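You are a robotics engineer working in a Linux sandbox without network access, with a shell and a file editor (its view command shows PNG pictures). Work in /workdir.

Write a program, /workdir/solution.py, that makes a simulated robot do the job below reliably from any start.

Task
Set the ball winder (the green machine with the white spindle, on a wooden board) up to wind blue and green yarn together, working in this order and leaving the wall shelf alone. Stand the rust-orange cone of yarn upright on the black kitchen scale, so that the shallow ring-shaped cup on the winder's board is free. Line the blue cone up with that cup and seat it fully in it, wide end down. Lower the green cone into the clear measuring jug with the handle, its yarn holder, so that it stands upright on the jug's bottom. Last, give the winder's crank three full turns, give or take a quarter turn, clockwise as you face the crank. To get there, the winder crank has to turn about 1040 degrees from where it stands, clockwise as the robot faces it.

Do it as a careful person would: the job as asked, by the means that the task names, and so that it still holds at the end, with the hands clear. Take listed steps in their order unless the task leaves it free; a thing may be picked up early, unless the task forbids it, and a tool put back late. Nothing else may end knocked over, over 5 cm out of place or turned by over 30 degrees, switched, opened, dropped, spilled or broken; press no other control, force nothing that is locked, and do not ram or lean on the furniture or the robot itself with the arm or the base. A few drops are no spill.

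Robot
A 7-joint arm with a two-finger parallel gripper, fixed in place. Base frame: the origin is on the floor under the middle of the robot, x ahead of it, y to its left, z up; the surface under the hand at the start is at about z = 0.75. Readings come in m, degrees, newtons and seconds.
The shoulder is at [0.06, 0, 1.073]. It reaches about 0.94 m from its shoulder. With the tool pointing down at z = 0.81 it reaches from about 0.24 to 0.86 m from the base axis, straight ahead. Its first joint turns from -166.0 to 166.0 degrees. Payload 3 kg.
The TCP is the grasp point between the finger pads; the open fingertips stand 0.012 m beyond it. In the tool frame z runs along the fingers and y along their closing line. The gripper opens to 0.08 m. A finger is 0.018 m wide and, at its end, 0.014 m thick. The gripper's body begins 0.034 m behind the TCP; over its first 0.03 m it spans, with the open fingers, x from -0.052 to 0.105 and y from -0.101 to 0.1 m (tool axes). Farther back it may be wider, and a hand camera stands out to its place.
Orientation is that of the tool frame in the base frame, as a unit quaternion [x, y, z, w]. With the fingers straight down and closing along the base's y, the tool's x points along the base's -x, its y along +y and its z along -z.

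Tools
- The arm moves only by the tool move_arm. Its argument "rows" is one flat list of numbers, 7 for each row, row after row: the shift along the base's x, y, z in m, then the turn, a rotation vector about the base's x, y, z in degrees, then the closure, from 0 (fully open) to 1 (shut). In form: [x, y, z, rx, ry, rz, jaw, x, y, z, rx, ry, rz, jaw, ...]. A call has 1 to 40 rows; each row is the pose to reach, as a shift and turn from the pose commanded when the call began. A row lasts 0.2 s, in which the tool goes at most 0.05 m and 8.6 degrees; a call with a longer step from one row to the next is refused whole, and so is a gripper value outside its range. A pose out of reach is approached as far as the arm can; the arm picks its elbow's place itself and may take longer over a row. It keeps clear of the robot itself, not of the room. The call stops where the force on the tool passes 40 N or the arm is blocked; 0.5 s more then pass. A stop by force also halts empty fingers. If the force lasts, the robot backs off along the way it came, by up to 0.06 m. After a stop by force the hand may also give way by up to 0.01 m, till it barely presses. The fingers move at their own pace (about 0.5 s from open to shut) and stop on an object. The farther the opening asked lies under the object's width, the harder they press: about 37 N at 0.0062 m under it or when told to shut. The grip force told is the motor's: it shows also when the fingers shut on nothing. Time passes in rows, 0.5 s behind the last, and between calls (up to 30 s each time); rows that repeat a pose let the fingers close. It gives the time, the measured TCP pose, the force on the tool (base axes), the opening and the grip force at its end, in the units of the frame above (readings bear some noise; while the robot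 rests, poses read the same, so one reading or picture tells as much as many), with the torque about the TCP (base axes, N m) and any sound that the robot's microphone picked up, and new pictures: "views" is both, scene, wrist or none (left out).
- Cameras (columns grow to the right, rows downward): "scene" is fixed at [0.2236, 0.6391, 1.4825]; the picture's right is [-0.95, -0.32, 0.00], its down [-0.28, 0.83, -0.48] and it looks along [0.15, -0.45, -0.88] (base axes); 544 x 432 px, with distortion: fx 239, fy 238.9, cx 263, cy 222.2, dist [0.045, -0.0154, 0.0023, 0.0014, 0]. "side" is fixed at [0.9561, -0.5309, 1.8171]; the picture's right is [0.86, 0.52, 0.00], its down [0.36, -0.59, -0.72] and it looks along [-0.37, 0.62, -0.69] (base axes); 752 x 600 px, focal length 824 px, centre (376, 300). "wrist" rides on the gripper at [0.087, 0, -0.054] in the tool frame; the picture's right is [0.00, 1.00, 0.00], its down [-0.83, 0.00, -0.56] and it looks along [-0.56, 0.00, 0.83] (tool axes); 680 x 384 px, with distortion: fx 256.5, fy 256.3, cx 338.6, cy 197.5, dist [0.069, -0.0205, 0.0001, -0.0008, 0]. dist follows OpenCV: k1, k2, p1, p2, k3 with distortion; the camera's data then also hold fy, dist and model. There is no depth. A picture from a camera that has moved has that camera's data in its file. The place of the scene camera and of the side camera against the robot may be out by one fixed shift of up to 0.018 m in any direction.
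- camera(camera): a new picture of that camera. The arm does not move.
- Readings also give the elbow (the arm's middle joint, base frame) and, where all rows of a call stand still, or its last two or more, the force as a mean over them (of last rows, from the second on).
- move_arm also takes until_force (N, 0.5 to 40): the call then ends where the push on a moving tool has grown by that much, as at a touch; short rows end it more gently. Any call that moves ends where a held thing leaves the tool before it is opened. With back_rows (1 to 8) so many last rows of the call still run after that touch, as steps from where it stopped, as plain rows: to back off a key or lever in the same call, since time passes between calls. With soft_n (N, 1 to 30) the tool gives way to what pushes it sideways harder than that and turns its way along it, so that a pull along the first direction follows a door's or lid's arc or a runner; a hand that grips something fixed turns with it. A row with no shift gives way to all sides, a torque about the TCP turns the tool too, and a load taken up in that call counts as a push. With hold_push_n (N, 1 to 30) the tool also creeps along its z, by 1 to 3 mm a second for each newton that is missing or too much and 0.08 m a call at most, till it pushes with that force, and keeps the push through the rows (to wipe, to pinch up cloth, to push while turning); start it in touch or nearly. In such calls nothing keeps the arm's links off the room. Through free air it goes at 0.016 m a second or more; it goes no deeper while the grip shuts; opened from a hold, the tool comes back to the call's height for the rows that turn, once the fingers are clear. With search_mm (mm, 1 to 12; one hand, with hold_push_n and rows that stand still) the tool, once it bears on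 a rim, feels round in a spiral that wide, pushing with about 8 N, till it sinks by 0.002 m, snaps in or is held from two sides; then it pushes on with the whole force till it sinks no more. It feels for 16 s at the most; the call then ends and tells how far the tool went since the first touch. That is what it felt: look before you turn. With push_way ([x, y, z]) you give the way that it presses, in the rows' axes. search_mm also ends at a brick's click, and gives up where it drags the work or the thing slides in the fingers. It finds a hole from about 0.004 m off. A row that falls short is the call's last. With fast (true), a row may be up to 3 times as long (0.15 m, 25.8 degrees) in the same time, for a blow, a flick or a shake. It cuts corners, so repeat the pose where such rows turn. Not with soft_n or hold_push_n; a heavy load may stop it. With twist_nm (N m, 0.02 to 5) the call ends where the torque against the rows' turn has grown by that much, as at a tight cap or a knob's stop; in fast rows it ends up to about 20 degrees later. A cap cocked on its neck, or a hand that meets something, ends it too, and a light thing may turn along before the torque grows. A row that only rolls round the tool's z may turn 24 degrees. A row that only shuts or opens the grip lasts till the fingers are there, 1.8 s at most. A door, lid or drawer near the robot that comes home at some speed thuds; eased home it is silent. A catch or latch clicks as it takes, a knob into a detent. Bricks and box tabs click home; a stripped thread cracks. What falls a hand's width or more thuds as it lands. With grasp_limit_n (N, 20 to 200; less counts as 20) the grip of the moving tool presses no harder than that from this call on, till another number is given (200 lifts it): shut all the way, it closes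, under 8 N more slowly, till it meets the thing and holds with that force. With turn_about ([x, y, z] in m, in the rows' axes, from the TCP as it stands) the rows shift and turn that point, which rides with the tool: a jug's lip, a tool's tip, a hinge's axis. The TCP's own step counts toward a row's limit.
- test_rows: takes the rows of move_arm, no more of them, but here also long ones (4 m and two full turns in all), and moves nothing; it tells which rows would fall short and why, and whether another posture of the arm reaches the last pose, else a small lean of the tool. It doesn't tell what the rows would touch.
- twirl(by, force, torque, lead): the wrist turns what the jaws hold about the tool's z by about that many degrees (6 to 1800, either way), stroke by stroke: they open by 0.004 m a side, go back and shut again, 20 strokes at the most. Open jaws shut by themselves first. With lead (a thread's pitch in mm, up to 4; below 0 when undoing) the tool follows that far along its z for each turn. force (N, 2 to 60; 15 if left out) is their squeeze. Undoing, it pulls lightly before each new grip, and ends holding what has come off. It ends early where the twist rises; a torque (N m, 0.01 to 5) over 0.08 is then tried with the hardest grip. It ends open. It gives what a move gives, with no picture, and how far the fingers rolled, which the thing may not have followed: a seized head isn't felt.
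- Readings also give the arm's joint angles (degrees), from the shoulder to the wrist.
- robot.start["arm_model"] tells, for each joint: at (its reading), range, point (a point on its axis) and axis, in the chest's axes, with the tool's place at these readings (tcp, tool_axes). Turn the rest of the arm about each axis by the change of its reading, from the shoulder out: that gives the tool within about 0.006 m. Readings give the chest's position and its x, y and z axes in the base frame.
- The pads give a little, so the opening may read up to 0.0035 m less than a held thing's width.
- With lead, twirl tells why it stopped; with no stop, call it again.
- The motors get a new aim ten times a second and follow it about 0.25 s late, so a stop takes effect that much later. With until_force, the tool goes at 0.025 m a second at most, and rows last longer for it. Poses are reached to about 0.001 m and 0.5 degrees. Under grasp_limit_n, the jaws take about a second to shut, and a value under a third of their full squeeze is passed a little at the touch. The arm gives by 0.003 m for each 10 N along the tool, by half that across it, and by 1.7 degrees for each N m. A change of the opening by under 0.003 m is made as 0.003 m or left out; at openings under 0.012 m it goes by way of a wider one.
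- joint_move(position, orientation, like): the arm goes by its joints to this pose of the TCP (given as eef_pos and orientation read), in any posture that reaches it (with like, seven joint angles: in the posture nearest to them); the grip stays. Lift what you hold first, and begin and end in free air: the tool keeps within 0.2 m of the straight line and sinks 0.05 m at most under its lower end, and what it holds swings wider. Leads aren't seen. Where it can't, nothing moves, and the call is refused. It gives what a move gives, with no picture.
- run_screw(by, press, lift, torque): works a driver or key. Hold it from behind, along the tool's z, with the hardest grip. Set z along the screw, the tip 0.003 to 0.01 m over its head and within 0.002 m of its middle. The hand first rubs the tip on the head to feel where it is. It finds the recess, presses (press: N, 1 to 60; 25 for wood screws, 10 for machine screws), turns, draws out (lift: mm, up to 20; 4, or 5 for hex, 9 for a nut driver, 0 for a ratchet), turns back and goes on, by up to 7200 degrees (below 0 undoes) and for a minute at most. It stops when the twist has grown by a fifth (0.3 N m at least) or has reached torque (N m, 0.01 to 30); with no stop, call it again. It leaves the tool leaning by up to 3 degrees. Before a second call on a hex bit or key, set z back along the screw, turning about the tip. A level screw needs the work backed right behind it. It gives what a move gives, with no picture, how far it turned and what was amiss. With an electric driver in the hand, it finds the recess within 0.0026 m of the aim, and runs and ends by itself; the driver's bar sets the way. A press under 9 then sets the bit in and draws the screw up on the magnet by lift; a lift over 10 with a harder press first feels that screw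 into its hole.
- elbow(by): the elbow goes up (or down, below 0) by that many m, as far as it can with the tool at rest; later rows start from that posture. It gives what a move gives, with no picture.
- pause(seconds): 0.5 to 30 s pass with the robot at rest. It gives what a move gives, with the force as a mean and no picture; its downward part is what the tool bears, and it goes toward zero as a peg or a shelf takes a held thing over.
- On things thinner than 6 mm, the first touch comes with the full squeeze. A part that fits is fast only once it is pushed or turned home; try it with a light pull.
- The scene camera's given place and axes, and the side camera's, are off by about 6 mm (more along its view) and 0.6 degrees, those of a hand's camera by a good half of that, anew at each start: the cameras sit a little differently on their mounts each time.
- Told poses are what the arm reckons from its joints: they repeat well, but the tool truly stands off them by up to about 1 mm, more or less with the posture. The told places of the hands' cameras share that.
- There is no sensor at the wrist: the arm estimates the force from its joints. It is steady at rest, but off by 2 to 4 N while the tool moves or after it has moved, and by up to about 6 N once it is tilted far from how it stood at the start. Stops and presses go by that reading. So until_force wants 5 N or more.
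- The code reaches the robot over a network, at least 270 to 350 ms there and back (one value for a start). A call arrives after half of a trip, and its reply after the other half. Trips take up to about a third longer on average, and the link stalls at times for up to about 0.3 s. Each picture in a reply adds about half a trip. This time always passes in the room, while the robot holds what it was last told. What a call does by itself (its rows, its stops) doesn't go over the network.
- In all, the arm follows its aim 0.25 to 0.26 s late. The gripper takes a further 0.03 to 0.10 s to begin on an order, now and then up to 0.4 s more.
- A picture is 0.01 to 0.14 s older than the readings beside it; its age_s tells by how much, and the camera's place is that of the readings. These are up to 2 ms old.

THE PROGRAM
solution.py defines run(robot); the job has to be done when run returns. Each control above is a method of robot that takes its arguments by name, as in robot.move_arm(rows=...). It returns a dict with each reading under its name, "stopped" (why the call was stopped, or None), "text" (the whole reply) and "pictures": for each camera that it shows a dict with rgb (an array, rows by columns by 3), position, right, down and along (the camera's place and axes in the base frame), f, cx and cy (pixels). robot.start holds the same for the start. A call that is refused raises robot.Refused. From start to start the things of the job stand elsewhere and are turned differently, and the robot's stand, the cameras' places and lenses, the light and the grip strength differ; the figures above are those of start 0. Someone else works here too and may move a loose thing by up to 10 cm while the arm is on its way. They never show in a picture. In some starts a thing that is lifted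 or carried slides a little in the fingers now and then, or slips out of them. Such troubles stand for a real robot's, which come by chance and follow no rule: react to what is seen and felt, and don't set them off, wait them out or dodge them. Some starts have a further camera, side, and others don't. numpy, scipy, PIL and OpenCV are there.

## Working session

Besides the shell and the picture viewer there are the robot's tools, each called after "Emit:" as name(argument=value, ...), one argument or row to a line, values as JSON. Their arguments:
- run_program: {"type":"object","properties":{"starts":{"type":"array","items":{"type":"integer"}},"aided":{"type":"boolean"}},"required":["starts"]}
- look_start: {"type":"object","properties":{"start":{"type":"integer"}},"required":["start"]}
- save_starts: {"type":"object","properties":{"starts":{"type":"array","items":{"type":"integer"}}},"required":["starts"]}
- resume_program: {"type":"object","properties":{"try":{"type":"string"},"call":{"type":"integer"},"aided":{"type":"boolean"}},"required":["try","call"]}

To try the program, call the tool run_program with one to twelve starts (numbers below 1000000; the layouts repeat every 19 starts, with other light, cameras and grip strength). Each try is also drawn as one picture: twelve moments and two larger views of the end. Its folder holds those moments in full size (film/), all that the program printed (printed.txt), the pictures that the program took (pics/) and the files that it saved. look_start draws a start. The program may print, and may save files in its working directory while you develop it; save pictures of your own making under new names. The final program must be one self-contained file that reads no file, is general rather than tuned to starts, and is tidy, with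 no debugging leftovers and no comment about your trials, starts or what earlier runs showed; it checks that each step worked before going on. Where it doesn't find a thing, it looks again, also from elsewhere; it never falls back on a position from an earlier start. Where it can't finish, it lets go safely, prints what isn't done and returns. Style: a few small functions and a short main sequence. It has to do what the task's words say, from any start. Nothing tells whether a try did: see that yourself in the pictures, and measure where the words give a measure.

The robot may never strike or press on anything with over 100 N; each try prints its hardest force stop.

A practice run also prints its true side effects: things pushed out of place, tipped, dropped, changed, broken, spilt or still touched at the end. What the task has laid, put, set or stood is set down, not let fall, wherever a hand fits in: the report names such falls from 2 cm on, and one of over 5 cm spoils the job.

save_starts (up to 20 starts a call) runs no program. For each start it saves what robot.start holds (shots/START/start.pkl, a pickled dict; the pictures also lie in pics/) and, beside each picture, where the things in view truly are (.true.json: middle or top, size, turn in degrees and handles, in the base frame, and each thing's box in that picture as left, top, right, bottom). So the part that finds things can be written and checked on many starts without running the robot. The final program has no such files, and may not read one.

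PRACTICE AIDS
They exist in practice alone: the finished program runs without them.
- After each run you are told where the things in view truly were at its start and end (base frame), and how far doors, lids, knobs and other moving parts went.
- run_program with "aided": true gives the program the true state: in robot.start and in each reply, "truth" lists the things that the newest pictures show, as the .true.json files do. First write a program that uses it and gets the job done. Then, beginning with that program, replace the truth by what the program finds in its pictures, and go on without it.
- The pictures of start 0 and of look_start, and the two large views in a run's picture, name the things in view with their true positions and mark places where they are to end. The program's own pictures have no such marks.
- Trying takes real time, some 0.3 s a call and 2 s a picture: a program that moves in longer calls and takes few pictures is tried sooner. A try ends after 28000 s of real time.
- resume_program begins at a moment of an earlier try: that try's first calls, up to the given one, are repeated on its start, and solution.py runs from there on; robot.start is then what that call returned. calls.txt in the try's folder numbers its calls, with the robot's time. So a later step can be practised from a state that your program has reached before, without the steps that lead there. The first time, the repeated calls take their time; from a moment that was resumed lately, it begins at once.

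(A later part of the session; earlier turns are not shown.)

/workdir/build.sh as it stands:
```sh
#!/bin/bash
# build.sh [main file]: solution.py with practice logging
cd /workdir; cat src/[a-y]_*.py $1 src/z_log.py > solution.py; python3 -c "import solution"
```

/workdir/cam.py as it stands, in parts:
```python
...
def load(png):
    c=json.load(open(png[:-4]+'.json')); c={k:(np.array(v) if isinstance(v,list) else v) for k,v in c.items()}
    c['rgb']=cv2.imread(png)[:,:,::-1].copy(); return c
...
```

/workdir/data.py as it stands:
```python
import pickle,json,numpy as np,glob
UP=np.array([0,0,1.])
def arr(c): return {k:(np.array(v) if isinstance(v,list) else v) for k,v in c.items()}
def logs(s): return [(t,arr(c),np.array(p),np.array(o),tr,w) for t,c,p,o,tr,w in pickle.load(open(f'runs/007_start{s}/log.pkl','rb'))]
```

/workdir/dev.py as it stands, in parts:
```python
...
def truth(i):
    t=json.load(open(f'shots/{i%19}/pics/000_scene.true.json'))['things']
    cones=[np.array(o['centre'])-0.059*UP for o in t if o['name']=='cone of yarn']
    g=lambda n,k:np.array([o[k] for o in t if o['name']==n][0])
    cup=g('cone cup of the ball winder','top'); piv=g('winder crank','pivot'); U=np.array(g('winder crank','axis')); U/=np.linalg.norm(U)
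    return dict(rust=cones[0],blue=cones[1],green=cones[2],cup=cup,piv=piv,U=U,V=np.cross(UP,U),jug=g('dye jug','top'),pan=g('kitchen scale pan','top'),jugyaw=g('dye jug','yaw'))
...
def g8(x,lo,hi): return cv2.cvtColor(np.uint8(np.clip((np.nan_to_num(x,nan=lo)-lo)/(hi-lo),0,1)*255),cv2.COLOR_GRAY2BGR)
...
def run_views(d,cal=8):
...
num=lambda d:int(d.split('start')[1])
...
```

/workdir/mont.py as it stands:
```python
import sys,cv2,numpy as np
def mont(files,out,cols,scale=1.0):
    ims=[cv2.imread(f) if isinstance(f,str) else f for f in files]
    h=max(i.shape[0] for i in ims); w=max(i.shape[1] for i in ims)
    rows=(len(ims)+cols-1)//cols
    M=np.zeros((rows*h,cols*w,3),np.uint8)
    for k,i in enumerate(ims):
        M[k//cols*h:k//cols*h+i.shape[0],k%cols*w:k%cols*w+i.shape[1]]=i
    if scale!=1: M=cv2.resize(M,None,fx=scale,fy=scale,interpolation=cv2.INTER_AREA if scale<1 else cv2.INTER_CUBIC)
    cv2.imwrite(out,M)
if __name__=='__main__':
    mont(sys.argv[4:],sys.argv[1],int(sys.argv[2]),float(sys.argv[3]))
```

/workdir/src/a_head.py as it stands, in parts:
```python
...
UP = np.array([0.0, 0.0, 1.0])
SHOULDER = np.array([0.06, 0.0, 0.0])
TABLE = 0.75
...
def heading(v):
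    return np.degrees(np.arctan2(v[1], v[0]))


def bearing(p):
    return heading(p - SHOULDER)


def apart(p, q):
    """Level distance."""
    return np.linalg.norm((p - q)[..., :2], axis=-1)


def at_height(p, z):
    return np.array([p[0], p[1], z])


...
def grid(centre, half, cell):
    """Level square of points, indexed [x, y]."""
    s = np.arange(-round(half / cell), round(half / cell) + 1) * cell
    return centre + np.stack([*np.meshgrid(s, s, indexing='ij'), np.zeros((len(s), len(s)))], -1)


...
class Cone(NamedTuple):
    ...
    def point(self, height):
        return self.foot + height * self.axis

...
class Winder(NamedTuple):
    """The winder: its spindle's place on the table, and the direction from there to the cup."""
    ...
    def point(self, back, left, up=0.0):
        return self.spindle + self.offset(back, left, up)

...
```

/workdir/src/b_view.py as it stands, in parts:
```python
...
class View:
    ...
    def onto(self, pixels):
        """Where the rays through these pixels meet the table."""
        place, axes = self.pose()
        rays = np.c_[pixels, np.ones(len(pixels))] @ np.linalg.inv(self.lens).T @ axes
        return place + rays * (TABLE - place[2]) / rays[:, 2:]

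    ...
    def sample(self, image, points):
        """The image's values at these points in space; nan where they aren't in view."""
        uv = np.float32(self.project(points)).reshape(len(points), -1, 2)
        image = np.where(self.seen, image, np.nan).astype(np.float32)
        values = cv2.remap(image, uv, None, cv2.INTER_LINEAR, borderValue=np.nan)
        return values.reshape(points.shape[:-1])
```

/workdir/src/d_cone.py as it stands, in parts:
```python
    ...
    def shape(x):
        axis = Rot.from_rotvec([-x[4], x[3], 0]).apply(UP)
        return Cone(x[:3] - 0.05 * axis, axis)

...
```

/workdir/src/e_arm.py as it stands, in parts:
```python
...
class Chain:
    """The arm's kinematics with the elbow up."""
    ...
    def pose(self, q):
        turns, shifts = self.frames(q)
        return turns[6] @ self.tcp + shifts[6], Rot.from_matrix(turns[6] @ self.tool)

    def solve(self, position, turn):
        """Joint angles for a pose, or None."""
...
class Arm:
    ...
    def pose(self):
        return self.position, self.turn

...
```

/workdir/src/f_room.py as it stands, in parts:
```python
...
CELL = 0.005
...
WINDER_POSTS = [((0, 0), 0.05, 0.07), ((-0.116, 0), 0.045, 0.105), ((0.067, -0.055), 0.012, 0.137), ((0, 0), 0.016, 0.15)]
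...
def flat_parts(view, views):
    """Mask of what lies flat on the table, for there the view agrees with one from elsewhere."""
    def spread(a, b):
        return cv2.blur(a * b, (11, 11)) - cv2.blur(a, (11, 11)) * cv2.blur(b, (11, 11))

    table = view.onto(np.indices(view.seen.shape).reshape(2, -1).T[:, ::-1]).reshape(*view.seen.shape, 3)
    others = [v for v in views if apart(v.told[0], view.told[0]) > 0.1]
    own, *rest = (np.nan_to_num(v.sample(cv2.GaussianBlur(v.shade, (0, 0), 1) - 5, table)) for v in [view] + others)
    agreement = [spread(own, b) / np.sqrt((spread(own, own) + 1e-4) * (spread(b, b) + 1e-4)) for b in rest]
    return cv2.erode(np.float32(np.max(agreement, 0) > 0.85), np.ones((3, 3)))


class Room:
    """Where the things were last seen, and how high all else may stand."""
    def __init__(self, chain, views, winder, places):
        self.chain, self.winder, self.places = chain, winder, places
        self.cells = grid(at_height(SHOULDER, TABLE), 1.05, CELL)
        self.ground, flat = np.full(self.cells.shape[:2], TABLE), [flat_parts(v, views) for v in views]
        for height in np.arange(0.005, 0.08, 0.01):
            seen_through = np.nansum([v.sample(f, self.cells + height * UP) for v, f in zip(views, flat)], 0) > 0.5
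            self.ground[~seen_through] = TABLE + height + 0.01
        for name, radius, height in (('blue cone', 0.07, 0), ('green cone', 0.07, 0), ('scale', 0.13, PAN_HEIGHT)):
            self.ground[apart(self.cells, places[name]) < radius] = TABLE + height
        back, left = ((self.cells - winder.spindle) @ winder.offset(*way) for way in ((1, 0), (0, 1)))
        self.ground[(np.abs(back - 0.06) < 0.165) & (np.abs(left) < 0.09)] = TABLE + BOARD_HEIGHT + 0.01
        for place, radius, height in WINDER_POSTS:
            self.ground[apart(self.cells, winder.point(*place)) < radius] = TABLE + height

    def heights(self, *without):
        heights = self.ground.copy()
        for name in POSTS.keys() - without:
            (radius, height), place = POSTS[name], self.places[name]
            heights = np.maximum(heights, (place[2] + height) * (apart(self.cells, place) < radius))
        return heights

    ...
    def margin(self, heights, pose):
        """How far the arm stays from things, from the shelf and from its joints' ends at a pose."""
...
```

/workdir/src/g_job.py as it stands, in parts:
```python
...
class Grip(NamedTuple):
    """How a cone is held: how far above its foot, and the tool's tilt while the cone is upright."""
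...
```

```bash
cd /workdir && cat src/g_job.py src/z_log.py; cat rs.py lg.sh c16.py dev.py
```

```text
# ---------------------------------------------------------------- looking for things

class Thing(NamedTuple):
    """spot gives its likely places in views of the whole table, find its exact place near a guess."""
    name: str
    spot: Callable
    find: Callable


SCALE = Thing('scale', spot_pan, find_pan)
MEASURING_JUG = Thing('jug', spot_jug, find_jug)
WINDER_CUP = Thing('cup', lambda views: [w.cup for w in [find_winder(views)] if w], find_cup)
CONES = {colour: Thing(f'{colour} cone', partial(spot_cone, colour=colour), partial(find_cone, colour=colour))
         for colour in ('rust', 'blue', 'green')}


def yaws(best, step=10):
    """The yaws that the hand can take, those nearest to the best one first."""
    return sorted(range(-90, 201, step), key=lambda yaw: abs(yaw - best))


def place_of(found):
    return found.foot if isinstance(found, Cone) else found


def spotted(thing, views, find=None):
    """A thing's place in views of the whole table, or None."""
    found = ((find or thing.find)(views, guess) for guess in thing.spot(views))
    return next((place_of(f) for f in found if f is not None), None)


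def sweep(arm, ways, radius, height, yaw, tilt):
    """Pictures from an arc round the robot."""
    poses = [(at_height(SHOULDER + radius * unit(way), height), attitude(way + yaw, tilt)) for way in ways]
    return [arm.look() for pose in poses if arm.travel(*pose)]


def overview(arm, middle, again):
    """Pictures of the whole table; each further time from other places, and wider."""
    ways = middle + np.arange(-70 - 17 * again, 71 + 35 * again, 35)
    return sweep(arm, ways[np.abs(ways) < 155], 0.32 + 0.05 * again, TABLE + 0.4 - 0.03 * again, 0, -8)


def survey(arm):
    """Finds all things of the job and maps the table."""
    middle, views = bearing(arm.position), []
    for again in range(3):
        views += overview(arm, middle, again)
        arm.camera.balance(views)
        winder, pan = find_winder(views), spotted(SCALE, views)
        ends = [middle + 30 if pan is None else bearing(pan), bearing(winder.spindle) if winder else middle - 30]
        views += sweep(arm, np.linspace(*ends, 3), 0.55, TABLE + 0.32 - 0.015 * again, 180, -45)
        arm.camera.calibrate(views)
        winder = find_winder(views)
        places = {thing.name: spotted(thing, views) for thing in (SCALE, MEASURING_JUG)}
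        for colour in ('blue', 'green'):
            places[f'{colour} cone'] = spotted(CONES[colour], views, partial(find_standing, colour=colour, reach=0.03))
        missing = [name for name, place in {'winder': winder, **places}.items() if place is None]
        if not missing:
            return Room(arm.chain, views, winder, {**places, 'cup': winder.cup, 'rust cone': winder.cup})
    raise Unfinished('not found: ' + ', '.join(missing))


def move_to(arm, room, pose):
    """Takes the empty hand straight to a like pose where that way is free, else round by the robot."""
    heights, way = room.heights(), between(arm.pose, pose)
    alike = (pose[1] * arm.turn.inv()).magnitude() < 0.8 and abs(arm.joints[2]) < 0.7
    if alike and all(p[2] > LOW - 0.05 and room.margin(heights, (p, turn)) > 0.012 for p, turn in way):
        return arm.follow([pose]) or arm.travel(*pose)
    return arm.travel(*pose)


def look_down(arm, room, place):
    """A picture from above a place."""
    turns = [attitude(bearing(place) + yaw, tilt) for yaw in yaws(twist(*arm.pose), 45) for tilt in (-34, -22)]
    poses = [(at_height(place - turn.apply(CAMERA + 0.3 * GAZE), z), turn)
             for turn in turns for z in (LOW + 0.07, LOW + 0.04, LOW + 0.01)]
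    arm.grip(OPEN)
    move_to(arm, room, room.choose(poses, room.heights(), enough=0.015))
    return arm.look()


def seek(arm, room, thing):
    """Looks for a thing from up to three sides: where it was last seen, then wherever it may be."""
    guesses, sweeps = [room.places[thing.name]], 0
    for _ in range(8):
        if not guesses:
            guesses, sweeps = list(thing.spot(overview(arm, bearing(room.places[thing.name]), sweeps % 2))), sweeps + 1
            continue
        guess, views = guesses.pop(0), []
        for aside in (0, 0.12 * unit(bearing(guess) + 120), 0.12 * unit(bearing(guess) - 120)):
            views.append(look_down(arm, room, guess + aside))
            found = thing.find(views, guess)
            if found is not None and apart(place_of(found), guess) < 0.08:
                room.places[thing.name] = place_of(found)
                return found
            if found is not None:
                guesses.insert(0, place_of(found))
                break
    raise Unfinished(f'the {thing.name} is not to be seen')


# ---------------------------------------------------------------- moving a cone

class Grip(NamedTuple):
    """How a cone is held: how far above its foot, and the tool's tilt while the cone is upright."""
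    height: float
    tilt: float

    def pose(self, foot, yaw):
        return foot + self.height * UP, attitude(bearing(foot) + yaw, self.tilt)


class Move(NamedTuple):
    """A cone, where it goes, and how."""
    colour: str
    target: Thing
    tolerance: float  # how far from the target's middle it may stand
    grip: Grip = Grip(0.092, -33)  # slanted, to reach the far side of the table
    yaw: float = 180
    opening: float = OPEN  # as far as the fingers may open there
    slack: float = 0.005  # how much too high the hand may stop there

    @property
    def cone(self):
        return CONES[self.colour]


RIGHTING = [Grip(0.092, tilt) for tilt in (55, 65, 75, -70, -80)]


def choose_grasp(room, move, cone):
    """A grip and the hand's pose for it, with the fingers coming from above and closing level."""
    if cone.tilt < 35:
        grasps = [(move.grip, bearing(cone.foot) + yaw) for yaw in yaws(move.yaw)]
    else:
        grasps = [(grip, heading(cone.axis) + 180 * (grip.tilt < 0)) for grip in RIGHTING]
    options = [(grip, cone.point(grip.height), cone.turn * attitude(yaw, grip.tilt)) for grip, yaw in grasps]
    return room.choose(options, room.heights(move.cone.name), lambda o: [(o[1] + z * UP, o[2]) for z in (0, 0.06)])


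def pick(arm, room, move, cone):
    """Closes the hand on a cone, looking on the way down that it is still there. The grip, or None."""
    def still_there():
        return cone.tilt > 0 or find_standing([arm.look()], cone.foot, move.colour, 0.009)

    grip, place, turn = choose_grasp(room, move, cone)
    if move_to(arm, room, (at_height(place, max(place[2] + 0.06, LOW - 0.04)), turn)):
        arm.grip(move.opening if apart(cone.foot, room.places[move.target.name]) < move.tolerance else OPEN)
        if still_there() and arm.follow([(place, turn)], until_force=8) and still_there():
            arm.grip(0)
    return grip if arm.holding else None


def carry(arm, room, move, higher):
    """Carries the held cone low over the table to above its target."""
    grip, place, heights = move.grip, room.places[move.target.name], room.heights(move.cone.name)
    way = room.route(heights, arm.position, place) + (higher + arm.slid) * UP
    last = room.choose(yaws(move.yaw), room.heights(move.cone.name, move.target.name),
                       lambda yaw: [grip.pose(foot, yaw) for foot in (place, way[-1])])
    poses = [room.choose([grip.pose(foot + lift * UP, yaw + change) for change in (0, 15, -15, 30, -30, 45, -45)
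                          for lift in np.arange(0, 0.13, 0.02)], heights, enough=0.01)
             for foot, yaw in zip(way, np.linspace(twist(*arm.pose), last, len(way)))]
    steps = np.abs(np.subtract.outer(range(len(way)), range(len(way))))
    levels = np.max([p[2] for p, _ in poses] - 0.03 * steps, 1)
    return arm.follow([(at_height(p, z), turn) for (p, turn), z in zip(poses, levels)], step=0.03)


def set_down(arm, move, place):
    """Lowers the held cone till it touches, and lets go if that was on the place's own level."""
    goal = place + move.grip.height * UP
    arm.follow([(at_height(goal, arm.position[2]), arm.turn), (goal - 0.01 * UP, arm.turn)], until_force=6)
    if not arm.holding or not -0.006 < arm.position[2] - goal[2] < arm.slid + move.slack:
        return False
    arm.grip(move.opening)
    arm.go(arm.position + 0.06 * UP, until_force=10)
    return True


def deliver(arm, room, move):
    """Brings the held cone to its target, which is looked at once more before the cone goes down."""
    name = move.target.name
    for higher in (0, 0.02, 0.04):
        if arm.holding and carry(arm, room, move, higher):
            view = arm.look()
            view.hide(Cone(arm.position - move.grip.height * UP).rims())
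            seen = move.target.find([view], room.places[name])
            if seen is None:
                return False
            moved, room.places[name] = apart(seen, room.places[name]) > 0.03, seen
            if not moved and set_down(arm, move, seen):
                return True
    return False


def let_go(arm):
    """Lowers what the hand holds till it rests, opens and rises."""
    if arm.holding:
        arm.go(at_height(arm.position, TABLE + 0.02), until_force=6)
        arm.grip(OPEN)
    arm.rise(LOW)


def put_aside(arm, room, move, grip):
    """Stands the held cone on the bare table."""
    def poses(option):
        return [grip.pose(at_height(option[0], z), option[1]) for z in (TABLE, LOW + 0.01)]

    heights = room.heights(move.cone.name)
    options = itertools.product(room.bare_places(heights), yaws(0, 30))
    arm.travel(*poses(room.choose(options, heights, poses, enough=0.012))[1])
    let_go(arm)


def move_cone(arm, room, move):
    """Sets a cone down on its target and sees that it stands there; starts over where that fails."""
    placed = False
    for _ in range(8):
        target, cone = seek(arm, room, move.target), seek(arm, room, move.cone)
        if placed and cone.tilt < 4 and apart(cone.foot, target) < move.tolerance and abs(cone.foot[2] - target[2]) < 0.006:
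            return
        grip = pick(arm, room, move, cone)
        placed = grip == move.grip and deliver(arm, room, move)
        if arm.holding:
            put_aside(arm, room, move, grip)
        if grip:
            room.places[move.cone.name] = room.places[move.target.name] if placed else at_height(arm.position, TABLE)
        arm.rise(LOW)
    raise Unfinished(f'the {move.cone.name} would not stand in its place')


# ---------------------------------------------------------------- the crank

CRANK_TURN, STROKE = 1060, 45


def see_crank(arm, room):
    """The crank's angle, as seen from both sides of it."""
    views = []
    for back, left in ((-0.12, 0.08), (-0.12, -0.08), (-0.07, 0), (-0.17, 0)):
        views.append(look_down(arm, room, room.winder.point(back, left)))
        spindle, _ = locate(views, room.winder.spindle, SPINDLE, 0.004)
        winder = Winder(spindle, unit(heading(room.places['cup'] - spindle)))
        angle = find_knob(views, winder) if len(views) > 1 else None
        if angle is not None:
            room.winder = winder
            return angle
    raise Unfinished('the crank is not to be seen')


def on_knob(winder, angle, middle):
    """The hand's pose at an angle of a stroke. The knob rolls between the pads, and the hand rolls a little too."""
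    rock = 8 * (angle - middle) / STROKE
    lean = np.radians(13 + rock)
    roll = -KNOB_RADIUS * np.radians(angle - middle - rock) * np.clip(2 * np.sin(np.radians(middle)), -1, 1)
    place = winder.knob(angle) - 0.007 * winder.along + (0.003 + roll) * winder.offset(0, -np.sin(lean), np.cos(lean))
    return at_height(place, max(place[2], TABLE + 0.025)), attitude(heading(winder.along), 20, 13 + rock)


def wind(arm, room, angle, goal):
    """Turns the crank in short strokes with a fresh grip for each; returns the angle that it surely reached."""
    ends = np.linspace(angle, goal, int(np.ceil((goal - angle) / STROKE)) + 1)
    place, turn = on_knob(room.winder, angle, ends[:2].mean())
    arm.grip(0.03)
    if move_to(arm, room, (at_height(place, LOW), turn)) and arm.follow([(place, turn)], until_force=8):
        for first, last in zip(ends, ends[1:]):
            stroke = [on_knob(room.winder, a, (first + last) / 2) for a in np.linspace(first, last, 5)]
            arm.opening = 0.0135
            if not arm.follow(stroke[:1] + stroke, until_force=25) or arm.width < 0.0145:
                break
            angle, arm.opening = last, 0.026
            if not arm.follow([arm.pose, on_knob(room.winder, last, 1.5 * last - 0.5 * first)], until_force=25):
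                break
    arm.grip(0.03)
    arm.rise(LOW)
    return angle


def turn_crank(arm, room):
    """Winds on till the pictures confirm the whole turn."""
    angle = see_crank(arm, room)
    goal = angle + CRANK_TURN
    for _ in range(8):
        reached = wind(arm, room, angle, goal)
        angle = reached + (see_crank(arm, room) - reached + 180) % 360 - 180
        if angle > goal - 25:
            return
    raise Unfinished(f'the crank is {goal - angle:.0f} degrees short')


# ---------------------------------------------------------------- the job

STEPS = {
    'rust cone onto the scale': partial(move_cone, move=Move('rust', SCALE, 0.04, slack=0.01)),
    'blue cone into the cup': partial(move_cone, move=Move('blue', WINDER_CUP, 0.011)),
    'green cone into the jug': partial(move_cone, move=Move('green', MEASURING_JUG, 0.014, Grip(0.101, 0), 0, 0.055, 0.012)),
    'three turns of the crank': turn_crank,
}


def run(robot):
    arm, left = Arm(robot), list(STEPS)
    try:
        room = survey(arm)
        for name, step in STEPS.items():
            step(arm, room)
            left.remove(name)
            print('done:', name)
    except (Unfinished, robot.Refused) as trouble:
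        let_go(arm)
        print(f'stopped, {trouble}; not done:', '; '.join(left))

# ---- practice logging
import pickle, time
class Spy:
    def __init__(s, robot):
        s.r=robot; s.start=robot.start; s.Refused=robot.Refused; s.pics=[]; s.last=robot.start; s.f=open('log.txt','w'); s.n=0; s.tag=''; s.S={}; s.truth(robot.start)
    def say(s,*a): print(*a,file=s.f,flush=True)
    def truth(s,r):
        for o in r.get('truth') or []:
            k=o['name']; p=np.array(o.get('centre',o.get('top',[0,0,0])))
            if k in('lock of wool','dye jug','winder spindle') or p[2]>1.2: continue
            if k=='cone of yarn':
                s.say('      cone',p,'tilt',o['tilt'],'yaw',o['yaw'],'rel',((p-np.array(s.last['eef_pos']))*1000).round()); continue
            if k=='winder crank': s.say('      crank',o['now']); continue
            if k in s.S and np.linalg.norm(s.S[k]-p)>0.002: s.say('      MOVED',k,s.S[k],'->',p)
            s.S[k]=p
    def __getattr__(s,name):
        def call(**kw):
            s.n+=1
            try: r=getattr(s.r,name)(**kw)
            except s.Refused as e:
                s.say(s.n,name,'REFUSED',e); raise
            who=[f.function for f in inspect.stack()[1:8] if f.function not in('follow','go','call','run','real_run','look') and f.function[0] not in '_<'][:3]
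            if name=='camera':
                s.pics.append(dict(n=s.n,who=who,pic=r['pictures'][kw['camera']],p=s.last['eef_pos'],q=s.last['orientation'],w=s.last['gripper_width'],truth=r.get('truth'),tag=s.tag))
                s.say(s.n,'PIC',len(s.pics)-1,*who); s.truth(r)
            else:
                s.last=r; p=np.array(r['eef_pos']); R=Rot.from_quat(r['orientation']); e=R.as_euler('ZXY',degrees=True)
                s.say(s.n,f"t{r['clock']:.0f}",name[:5],len(kw.get('rows',[]))//7,'/'.join(who),p.round(3).tolist(),f"r{apart(p,SHOULDER):.2f} tw{twist(p,R):.0f} ti{(360-e[2])%360-180:.0f}",'w',r['gripper_width'],'F',r['wrist_force'],'q',np.round(r['joint angles']).astype(int).tolist(),(r['stopped'] or '')[:80], ' '.join(l for l in r['text'].split('\n') if 'sound' in l or 'short' in l)[:150])
            return r
        return call
    def save(s): pickle.dump(s.pics,open('log.pkl','wb'))
import inspect
real_run=run
def run(robot):
    global SPY
    SPY=Spy(robot); t=time.process_time()
    try: real_run(SPY)
    finally:
        SPY.save(); print('calls',SPY.n,'pics',len(SPY.pics),'clock',SPY.last['clock'],'cpu',round(time.process_time()-t))
def DEBUG(*a):
    SPY.say('        .',a[0],*[round(float(x),2) for x in a[1:]]) if a[0]!='margin' or a[1]<9.99 or inspect.stack()[2].function not in('<listcomp>','carry') else None
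# summary of a run folder: trouble lines only
import sys,re,glob
for d in sorted(glob.glob(f'/workdir/runs/{sys.argv[1]}_*')):
    L=open(d+'/log.txt').read().split('\n'); out=[]; sc={}
    for l in L:
        m=re.match(r'\s+\. (\w+) (.*)',l)
        if m: sc.setdefault(m[1],[]).append(m[2].split()[0] if m[1]!='jug' else str(max(map(float,m[2].split()))))
        elif 'MOVED' in l or 'REFUSED' in l or re.search(r'tilt ([3-9]|\d\d)',l): out.append(re.sub(' +',' ',l)[:110])
        elif ('stopped' in l and 'set_down' not in l and 'let_go' not in l) or 'short' in l: out.append(re.sub(r' q \[.*?\]','',l).replace('stopped in row','STOP').replace('/move_cone','')[:150])
        elif 'set_down' in l and 'stopped' in l: m=re.search(r', ([.\d]+)\] r.* w ([.\d]+)',l); sc.setdefault('down',[]).append(m[1]+'/'+m[2])
    print('==',d.split('/')[-1],open(d+'/printed.txt').read().strip().split('\n')[-1],'| winds',sum('rise/wind' in l for l in L))
    print('  ',' | '.join(k+' '+' '.join(v if k!='margin' else sorted(v,key=float)[:4]) for k,v in sc.items() if k not in('stand',)))
    last=None
    for o in out:
        if o[:40]!=last: print('  ',o)
        last=o[:40]
#!/bin/bash
# lg.sh dir from to : compact log
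grep -v "^      c" runs/$1/log.txt | sed -E 's/ q \[[^]]*\]//; s/stopped in row ([0-9]+): the/STOP\1/; s/\/(move_cone|seek|turn_crank)//; s/ (seek|move_cone)//g; s/^ +\. /. /; s/move_ //; s/, /,/g' | cut -c1-135 | awk '/^\./{printf " %s",$0; next}{printf "\n%s",$0}' | awk -v a=$2 -v b=$3 '{n=$1+0; if(n>0)k=n; if(k>=a&&k<=b)print}'
from dev import *
import dev
dev.DEBUG=lambda *a:None
def room_of(d):
    V,L=run_views(d); V=V[:8]; S=truth(num(d)); w=Winder(at_height(S['piv']+.061*S['U'],TABLE),S['U'])
    ch=Chain(pickle.load(open(f'shots/{num(d)%19}/start.pkl','rb')))
    return Room(ch,V,w,{'scale':S['pan'],'jug':S['jug'],'cup':S['cup'],'rust cone':S['cup'],'blue cone':S['blue'],'green cone':S['green']}),V,S
class Fake:
    slid=0
    def __init__(s,p,t): s.position,s.turn=p,t; s.pose=(p,t)
    def follow(s,poses,**k): s.poses=poses; return True
def draw(d):
    room,V,S=room_of(d); c=.0025
    Q=S['piv']+np.arange(.33,-.4,-c)[:,None,None]*S['U']+np.arange(.7,-.35,-c)[None,:,None]*S['V']; Q[...,2]=TABLE
    im=np.uint8(np.nan_to_num(np.nanmedian([np.dstack([v.sample(v.rgb[...,i],Q) for i in(2,1,0)]) for v in V],0)))
    H=room.under(room.heights(),Q); k=np.clip((H-TABLE)/.1,0,1)[...,None]*.7; im=np.uint8(im*(1-k)+k*np.array([255,0,255]))
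    px=lambda p:(int((.7-(p-S['piv'])@S['V'])/c),int((.33-(p-S['piv'])@S['U'])/c))
    for name,step in list(STEPS.items())[:3]:
        m=step.keywords['move']; cone=Cone(room.places[m.cone.name]); g,p,t=choose_grasp(room,m,cone); a=Fake(p,t); t0=time.time()
        mg=room.margin(room.heights(m.cone.name),(p,t)); carry(a,room,m,0)
        hs=room.heights(m.cone.name); ms=[room.margin(hs,q) for q in a.poses]
        print(d[-7:],m.colour,f'pick m{mg*1000:.0f} tw{twist(p,t):.0f}->{twist(*a.poses[-1]):.0f} min m{min(ms)*1000:.0f} {time.time()-t0:.1f}s z',*[int((q[0][2]-g.height-TABLE)*100) for q in a.poses])
        for q in a.poses:
            z=q[0][2]-g.height-TABLE; cv2.circle(im,px(q[0]),4,(0,255,0) if z<.06 else (0,255,255) if z<.09 else (0,0,255),-1)
        room.places[m.cone.name]=room.places[m.target.name]
    return im
if __name__=='__main__': mont([draw(d) for d in sys.argv[1:]],'v/a.png',3)
import numpy as np,cv2,pickle,json,glob,sys,time
for f in sorted(glob.glob('/workdir/src/[a-y]_*.py')): exec(compile(open(f).read(),f,'exec'))
from data import logs
from mont import mont
def truth(i):
    t=json.load(open(f'shots/{i%19}/pics/000_scene.true.json'))['things']
    cones=[np.array(o['centre'])-0.059*UP for o in t if o['name']=='cone of yarn']
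    g=lambda n,k:np.array([o[k] for o in t if o['name']==n][0])
    cup=g('cone cup of the ball winder','top'); piv=g('winder crank','pivot'); U=np.array(g('winder crank','axis')); U/=np.linalg.norm(U)
    return dict(rust=cones[0],blue=cones[1],green=cones[2],cup=cup,piv=piv,U=U,V=np.cross(UP,U),jug=g('dye jug','top'),pan=g('kitchen scale pan','top'),jugyaw=g('dye jug','yaw'))
def bgr(v): return np.uint8(np.clip(v.rgb,0,255))[:,:,::-1].copy()
def g8(x,lo,hi): return cv2.cvtColor(np.uint8(np.clip((np.nan_to_num(x,nan=lo)-lo)/(hi-lo),0,1)*255),cv2.COLOR_GRAY2BGR)
np.set_printoptions(suppress=True,linewidth=200,precision=3,legacy='1.25')
import warnings,os; warnings.simplefilter('ignore')
def mkview(l,cam):
    v=View(l['pic'],cam); R=Rot.from_quat(l['q'])
    for side in(-1,1): v.hide(np.array(l['p'])+R.apply((FINGER+(0,l['w']/2,0))*(1,side,1)))
    return v
def run_views(d,cal=8):
    cam=Camera(); L=pickle.load(open(f'runs/{d}/log.pkl','rb'))
    if d[:3]=='007':
        L=[dict(tag=t,pic=c,p=p,q=o,truth=tr,w=w) for t,c,p,o,tr,w in L]; cal=9
    V=[mkview(l,cam) for l in L]; cam.balance(V[:5])
    f=f'runs/{d}/mount.npy'
    if not os.path.exists(f): cam.calibrate(V[:cal]); np.save(f,cam.mount)
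    cam.mount=np.load(f)
    return V,L
def true_cones(l):
    out=[]
    for o in l['truth'] or []:
        if o['name']=='cone of yarn' and o['centre'][2]<1.2: out.append(o)
    return out
SETS=['009_start16']+[f'010_start{s}' for s in(25,28,30,13,14,17,21)]
num=lambda d:int(d.split('start')[1])
def ortho(v,P): return np.uint8(np.nan_to_num(np.dstack([v.sample(v.rgb[...,i],P) for i in(2,1,0)])))

def DEBUG(*a): print(a[0],*[round(float(x),2) for x in a[1:]],end=' | ')
```

View /workdir/start0/pics/000_side.png

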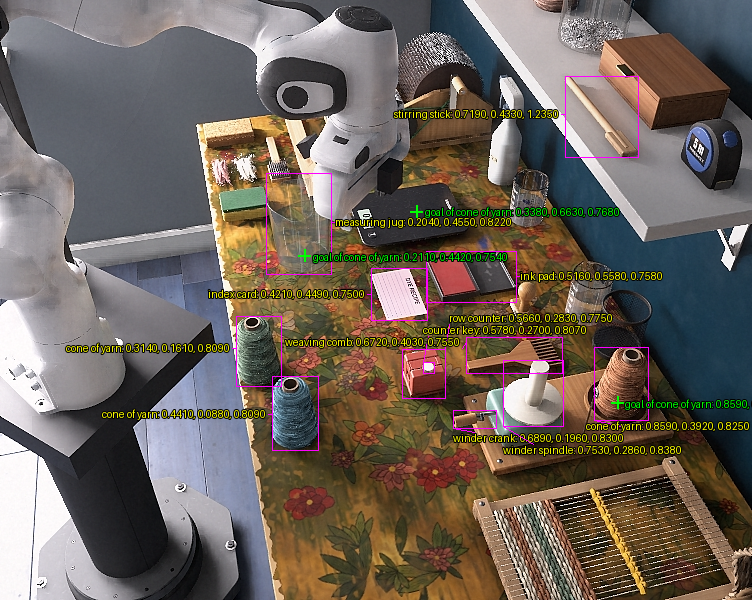

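```bash
cd /workdir && ./build.sh && ls runs shots && cat c14.py && python3 c16.py 012_start10 013_start1 013_start14 010_start30 010_start28 010_start25
```

```text
runs:
002_start12
003_start17
004_start17
005_start10
006_start10
007_start0
007_start1
007_start2
007_start3
007_start4
007_start5
008_start16
009_start16
010_start13
010_start14
010_start17
010_start18
010_start21
010_start25
010_start28
010_start30
011_start10
012_start10
013_start1
013_start10
013_start14

shots:
0
1
10
11
12
13
14
15
16
17
18
2
3
4
5
6
7
8
9
from dev import *
def flat_mask(view, others):
    pixels=np.indices(view.seen.shape)[::-1].reshape(2,-1).T
    table=view.onto(pixels,TABLE).reshape(*view.seen.shape,3)
    mean=lambda im: cv2.blur(im,(11,11))
    soft=lambda v: cv2.GaussianBlur(v.shade,(0,0),1)
    a=np.where(view.seen,soft(view),np.nan).astype(np.float32)
    best=np.zeros(a.shape,np.float32)
    for o in others:
        b=o.sample(soft(o),table); ok=mean(np.float32(np.isnan(a+b)))<1e-3; A,B=np.nan_to_num(a-5),np.nan_to_num(b-5)
        cov=lambda x,y: mean(x*y)-mean(x)*mean(y)
        n=cov(A,B)/np.sqrt((cov(A,A)+1e-4)*(cov(B,B)+1e-4))
        best=np.maximum(best,np.where(ok&(np.abs(mean(A-B))<.3),np.nan_to_num(n),0))
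    return best
ims=[]
for d in SETS[:4]:
    V,L=run_views(d); V=V[:8]; S=truth(num(d)); t=time.time()
    M=[flat_mask(v,[o for o in V if o is not v]) for v in V]
    if d==SETS[0]: mont([x for k in(2,5,6,7) for x in(bgr(V[k]),np.uint8(bgr(V[k])*(M[k]>.85)[...,None]))],'v/b.png',2)
    P=grid(at_height(SHOULDER,TABLE),1.0,.005)
    H=np.zeros(P.shape[:2])
    F=[cv2.morphologyEx(np.float32(m>.85),cv2.MORPH_OPEN,np.ones((3,3))) for m in M]
    for h in np.arange(.005,.1,.01):
        free=np.nansum([v.sample(f,P+h*UP) for v,f in zip(V,F)],0)>.5
        H[~free]=h+.005
    print(time.time()-t)
    Q=S['piv']+np.arange(.35,-.4,-.002)[:,None,None]*S['U']+np.arange(.8,-.4,-.002)[None,:,None]*S['V']; Q[...,2]=TABLE
    Hq=ndimage.map_coordinates(H,((Q-P[0,0])[...,:2]/.005).transpose(2,0,1),order=0)
    ims+=[cv2.applyColorMap(g8(Hq,0,.1),cv2.COLORMAP_JET)]
    if d==SETS[0]: ims+=[np.uint8(np.nan_to_num(np.nanmedian([np.dstack([v.sample(v.rgb[...,i],Q) for i in(2,1,0)]) for v in V],0)))]
mont(ims,'v/a.png',2)
start10 rust pick m16 tw190->180 min m-2 0.4s z 5 5 8 10 10 13 13 15 15 16 16 16 13 14 14 14 14 14 12 10 10 8 6 4 4
start10 blue pick m20 tw-30->190 min m16 0.5s z 2 2 2 2 2 4 4 4 6 6 6 5 4 3 6 9 10 10 10 10 10 10 7 5 5
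start10 green pick m23 tw10->0 min m41 0.3s z 10 11 14 17 17 17 17 17 17 17
_start1 rust pick m8 tw150->180 min m-5 0.6s z 7 10 10 10 10 10 10 10 10 10 10 10 10 10 10 10 8 8 8 8 7 6 6 6 4
_start1 blue pick m39 tw160->150 min m15 0.5s z 5 7 10 13 13 13 13 13 10 10 10 10 10 10 9 9 6 5
_start1 green pick m12 tw-30->-40 min m12 0.3s z 2 2 2 2 5 8 11 14 17 17 17 17 17 17
start14 rust pick m8 tw150->180 min m-6 0.6s z 7 10 10 10 10 10 10 10 10 10 10 10 10 10 10 7 7 7 7 7 7 6 6 6 4
start14 blue pick m59 tw160->150 min m17 0.6s z 4 6 7 10 10 10 10 10 10 10 10 10 10 10 10 10 10 10 7 5
start14 green pick m22 tw0->0 min m30 0.3s z 8 8 11 14 17 17 17 17 17 17 17
start30 rust pick m-1000 tw180->180 min m7 0.5s z 9 6 6 6 6 7 7 7 7 7 6 4 7 10 10 10 10 10 10 10 10 8 5 4 4
start30 blue pick m28 tw180->180 min m7 0.7s z 2 2 5 7 10 10 10 10 10 10 10 10 8 6 6 6 6 6 6 9
start30 green pick m36 tw0->-60 min m81 0.3s z 8 11 14 17 17 17 17 17 17 17 17
start28 rust pick m13 tw190->180 min m6 0.5s z 7 10 10 10 10 10 13 13 13 13 13 14 14 14 13 13 10 10 10 10 10 8 5 4 4
start28 blue pick m22 tw130->190 min m12 0.5s z 2 2 2 2 4 6 9 13 13 13 13 13 13 13 13 13 10 10 10 10 10 10 7
start28 green pick m34 tw0->0 min m90 0.3s z 11 14 17 17 17 17 17 17 17 17
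start25 rust pick m22 tw180->180 min m37 0.3s z 5 6 9 10 10 10 10 10 10 10 7 9 9 9 9 9 9 9 9 8 7 4 4 4 4
start25 blue pick m25 tw110->180 min m31 0.2s z 4 4 4 6 6 6 5 4 7 10 10 10 10 10 10 10 10 9 6 5
start25 green pick m42 tw0->-50 min m109 0.3s z 11 14 17 17 17 17 17 17 17 17
```

```bash
cd /workdir && cat > c17.py <<'E'
from dev import *
import dev
dev.DEBUG=lambda *a:None
def agree(view, views, win):
    def spread(a, b):
        return cv2.blur(a * b, (win, win)) - cv2.blur(a, (win,win)) * cv2.blur(b, (win,win))
    table = view.onto(np.indices(view.seen.shape).reshape(2, -1).T[:, ::-1]).reshape(*view.seen.shape, 3)
    others = [v for v in views if apart(v.told[0], view.told[0]) > 0.1]
    own, *rest = (np.nan_to_num(v.sample(cv2.GaussianBlur(v.shade, (0, 0), 1) - 5, table)) for v in [view] + others)
    return np.max([spread(own, b) / np.sqrt((spread(own, own) + 1e-4) * (spread(b, b) + 1e-4)) for b in rest],0)
ims=[]
for d in sys.argv[1:]:
    V,L=run_views(d); V=V[:8]; S=truth(num(d))
    P=grid(at_height(SHOULDER,TABLE),1.05,.005)
    Q=S['piv']+np.arange(.33,-.4,-.0025)[:,None,None]*S['U']+np.arange(.7,-.35,-.0025)[None,:,None]*S['V']; Q[...,2]=TABLE
    ims+=[np.uint8(np.nan_to_num(np.nanmedian([np.dstack([v.sample(v.rgb[...,i],Q) for i in(2,1,0)]) for v in V],0)))]
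    for win,thr,op in ((11,.85,'erode'),(11,.85,'open'),(15,.8,'open')):
        A=[agree(v,V,win) for v in V]
        F=[cv2.erode(np.float32(a>thr),np.ones((3,3))) if op=='erode' else cv2.morphologyEx(np.float32(a>thr),cv2.MORPH_OPEN,np.ones((3,3))) for a in A]
        H=np.zeros(P.shape[:2])
        for h in np.arange(.005,.08,.01):
            free=np.nansum([v.sample(f,P+h*UP) for v,f in zip(V,F)],0)>.5
            H[~free]=h+.005
        if op=='open': H=ndimage.median_filter(H,3)
        Hq=ndimage.map_coordinates(H,((Q-P[0,0])[...,:2]/.005).transpose(2,0,1),order=0)
        ims+=[cv2.applyColorMap(g8(Hq,0,.1),cv2.COLORMAP_JET)]
mont(ims,'v/a.png',4)
E
python3 c17.py 012_start10 013_start1 010_start30 010_start28
```

```text
(no output)
```

View /workdir/v/a.png

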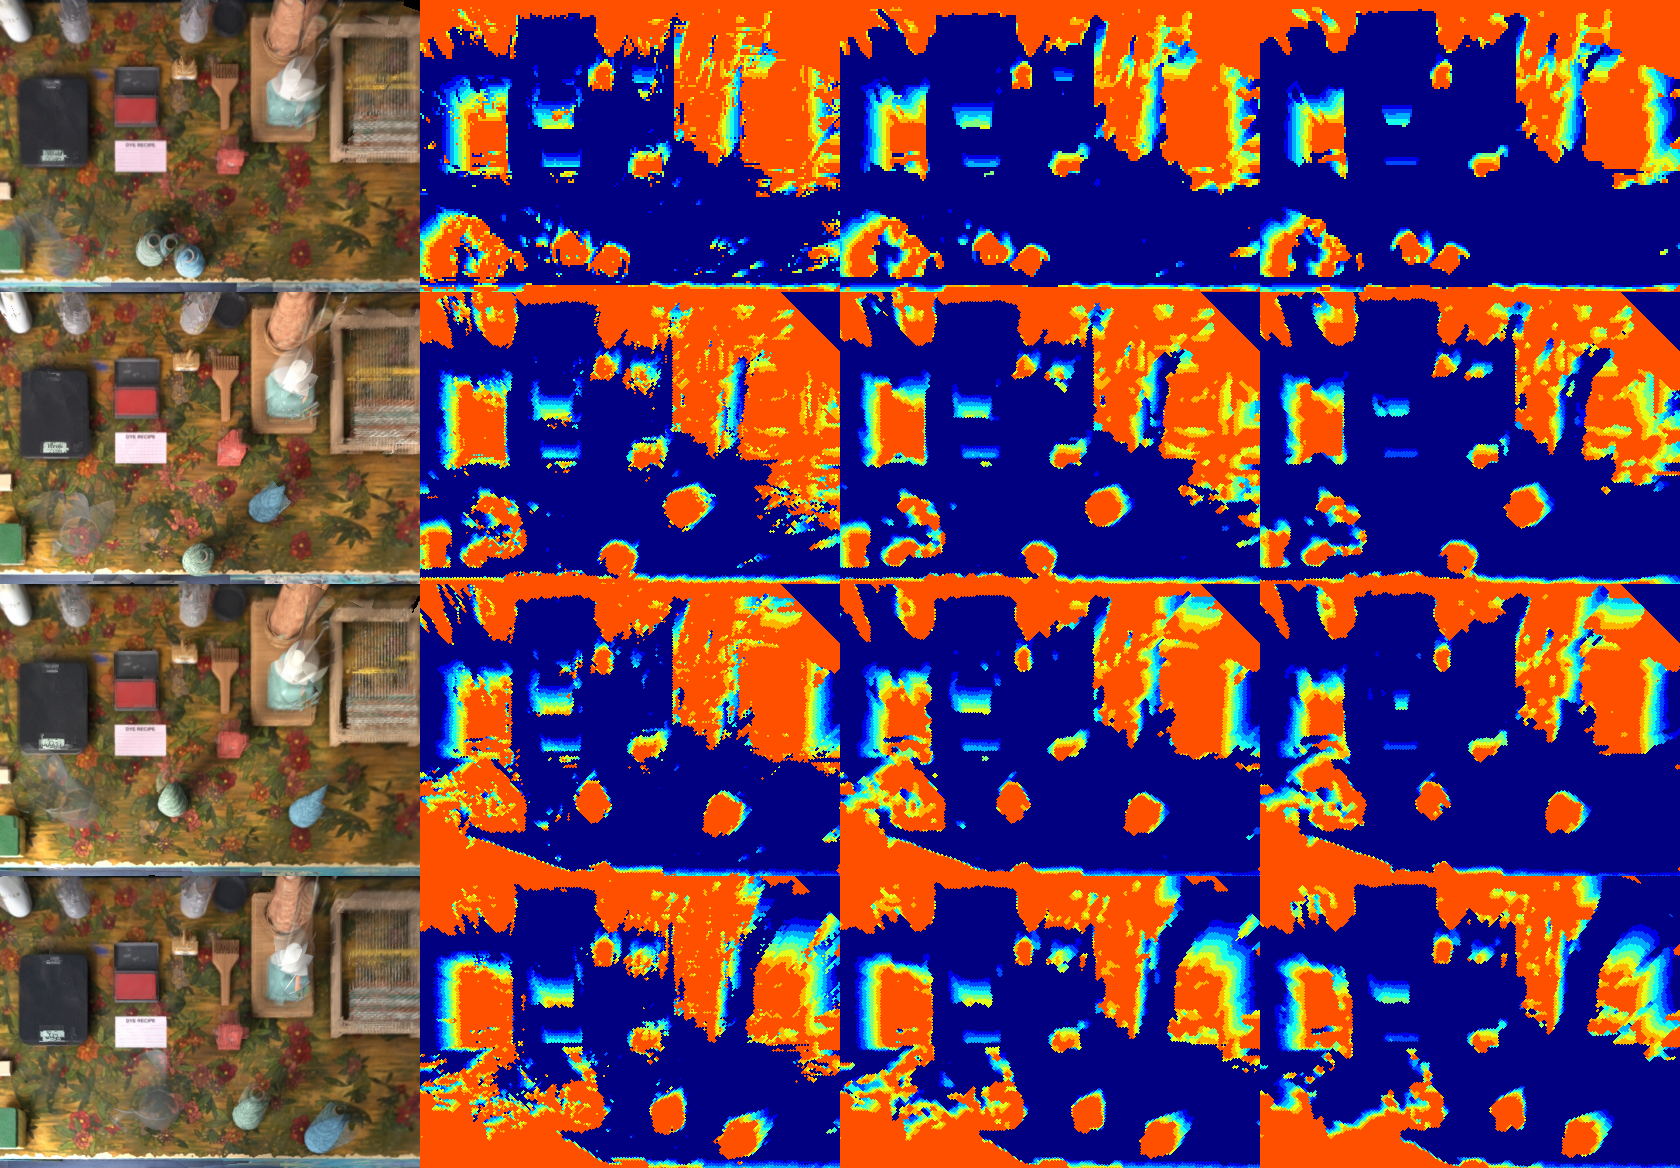

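```bash
cd /workdir && python3 - <<'E'
import re
p='src/f_room.py'; s=open(p).read()
s=s.replace("cv2.blur(a * b, (11, 11)) - cv2.blur(a, (11, 11)) * cv2.blur(b, (11, 11))","cv2.blur(a * b, (15, 15)) - cv2.blur(a, (15, 15)) * cv2.blur(b, (15, 15))")
s=s.replace("return cv2.erode(np.float32(np.max(agreement, 0) > 0.85), np.ones((3, 3)))","return cv2.morphologyEx(np.float32(np.max(agreement, 0) > 0.8), cv2.MORPH_OPEN, np.ones((3, 3)))")
s=s.replace("""            self.ground[~seen_through] = TABLE + height + 0.01
""","""            self.ground[~seen_through] = TABLE + height + 0.01
        self.ground = ndimage.median_filter(self.ground, 3)
""")
open(p,'w').write(s)
E
cat > c18.py <<'E'
from dev import *
import dev
dev.DEBUG=lambda *a:None
def synth(i):
    S=truth(i); w=Winder(at_height(S['piv']+.061*S['U'],TABLE),S['U'])
    ch=Chain(pickle.load(open(f'shots/{i%19}/start.pkl','rb')))
    r=Room.__new__(Room); r.chain,r.winder=ch,w
    r.places={'scale':S['pan'],'jug':S['jug'],'cup':w.cup,'rust cone':w.cup,'blue cone':S['blue'],'green cone':S['green']}
    r.cells=grid(at_height(SHOULDER,TABLE),1.05,CELL); r.ground=np.full(r.cells.shape[:2],TABLE)
    for (u,v),rad,h in (((-.074,.13),.035,.065),((.146,.24),.025,.085),((.276,.13),.045,.1),((.236,.22),.04,.1)):
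        r.ground[apart(r.cells,S['piv']+u*S['U']+v*S['V'])<rad]=TABLE+h
    for place, radius, height in WINDER_POSTS: r.ground[apart(r.cells, w.point(*place)) < radius] = TABLE + height
    return r,S
if __name__=='__main__':
  for i in range(19):
    r,S=synth(i); H=r.heights('rust cone'); out=[]
    for tilt in (-20,-25,-30,-33,-36,-40,-45):
        g=Grip(.092,tilt)
        m=[(min(r.margin(H,g.pose(r.winder.cup+z*UP,y)) for z in(0,.06)),y) for y in range(130,201,10)]
        b=max(m); out.append(f'{b[0]*1000:5.0f}@{b[1]}')
    print(i,f"r{apart(r.winder.cup,SHOULDER):.3f} ang{heading(r.winder.along)-bearing(r.winder.cup):.0f}",*out,'q3',np.degrees(r.chain.solve(*Grip(.092,-40).pose(r.winder.cup,180))).round())
E
python3 c18.py
```

```text
0 r0.890 ang19 -1000@200 -1000@200     7@180    13@190    13@190     0@190     4@140 q3 [  26.   70.    0.   54.    0.   16. -180.]
1 r0.876 ang25 -1000@200     5@190    10@190     9@190    21@140    16@140    16@140 q3 [ -70.   65.    0.   62.    0.   12. -180.]
2 r0.879 ang5 -1000@200     5@190    16@190    22@190    15@180     9@180     3@180 q3 [  -5.   66.    0.   61.    0.   13. -180.]
3 r0.890 ang19 -1000@200 -1000@200     7@180    13@190    13@190     0@190     4@140 q3 [  26.   70.    0.   54.    0.   16. -180.]
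4 r0.863 ang13    -3@200     5@190    16@190    16@190    16@130    16@130    12@130 q3 [  32.   62.    0.   69.   -0.    9. -180.]
5 r0.890 ang19 -1000@200 -1000@200     7@190    13@190    13@190     0@190     6@140 q3 [  26.   70.    0.   54.    0.   16. -180.]
6 r0.775 ang-1    -3@190     5@190    16@180    22@180    17@180    11@180     5@180 q3 [   1.   47.    0.   98.   -0.   -5. -180.]
7 r0.890 ang19 -1000@200 -1000@200     7@180    13@190    13@190     0@190     5@140 q3 [  26.   70.    0.   54.    0.   16. -180.]
8 r0.848 ang6    -3@190     5@190    16@190    18@180    13@180     9@180    10@130 q3 [  39.   59.    0.   75.   -0.    6. -180.]
9 r0.891 ang19 -1000@200 -1000@200     7@180    13@190    13@190     1@190     1@150 q3 [  26.   70.    0.   54.    0.   16. -180.]
10 r0.871 ang19   -26@180     5@190    16@190    16@190    11@140    15@140    18@130 q3 [ -19.   64.    0.   65.    0.   11. -180.]
11 r0.903 ang21 -1000@200 -1000@200 -1000@200 -1000@200    -3@180     6@190    -8@160 q3 [ -66.   75.    0.   44.    0.   21. -180.]
12 r0.824 ang20    -3@190     5@190    15@130    22@130    24@130    20@130    21@130 q3 [ -20.   54.    0.   83.    0.    2. -180.]
13 r0.889 ang22 -1000@200 -1000@200    14@190    13@190     8@190     6@150    11@140 q3 [ -22.   69.    0.   55.    0.   16. -180.]
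14 r0.876 ang25 -1000@200     5@190    10@190     9@190    21@140    16@140    16@140 q3 [ -70.   65.    0.   62.   -0.   12. -180.]
15 r0.890 ang19 -1000@200 -1000@200     7@190    13@190    13@190     0@190     6@140 q3 [  26.   70.    0.   54.   -0.   16. -180.]
16 r0.863 ang26    -3@200     5@190    15@140    21@140    24@130    28@130    29@130 q3 [ -26.   62.    0.   69.    0.    9. -180.]
17 r0.893 ang2 -1000@200 -1000@200    -5@180    19@180    17@190    10@180     3@180 q3 [  43.   71.    0.   52.    0.   17. -180.]
18 r0.863 ang13    -3@200     5@190    16@190    15@190    16@130    16@130    12@130 q3 [  32.   62.    0.   69.    0.    9. -180.]
```

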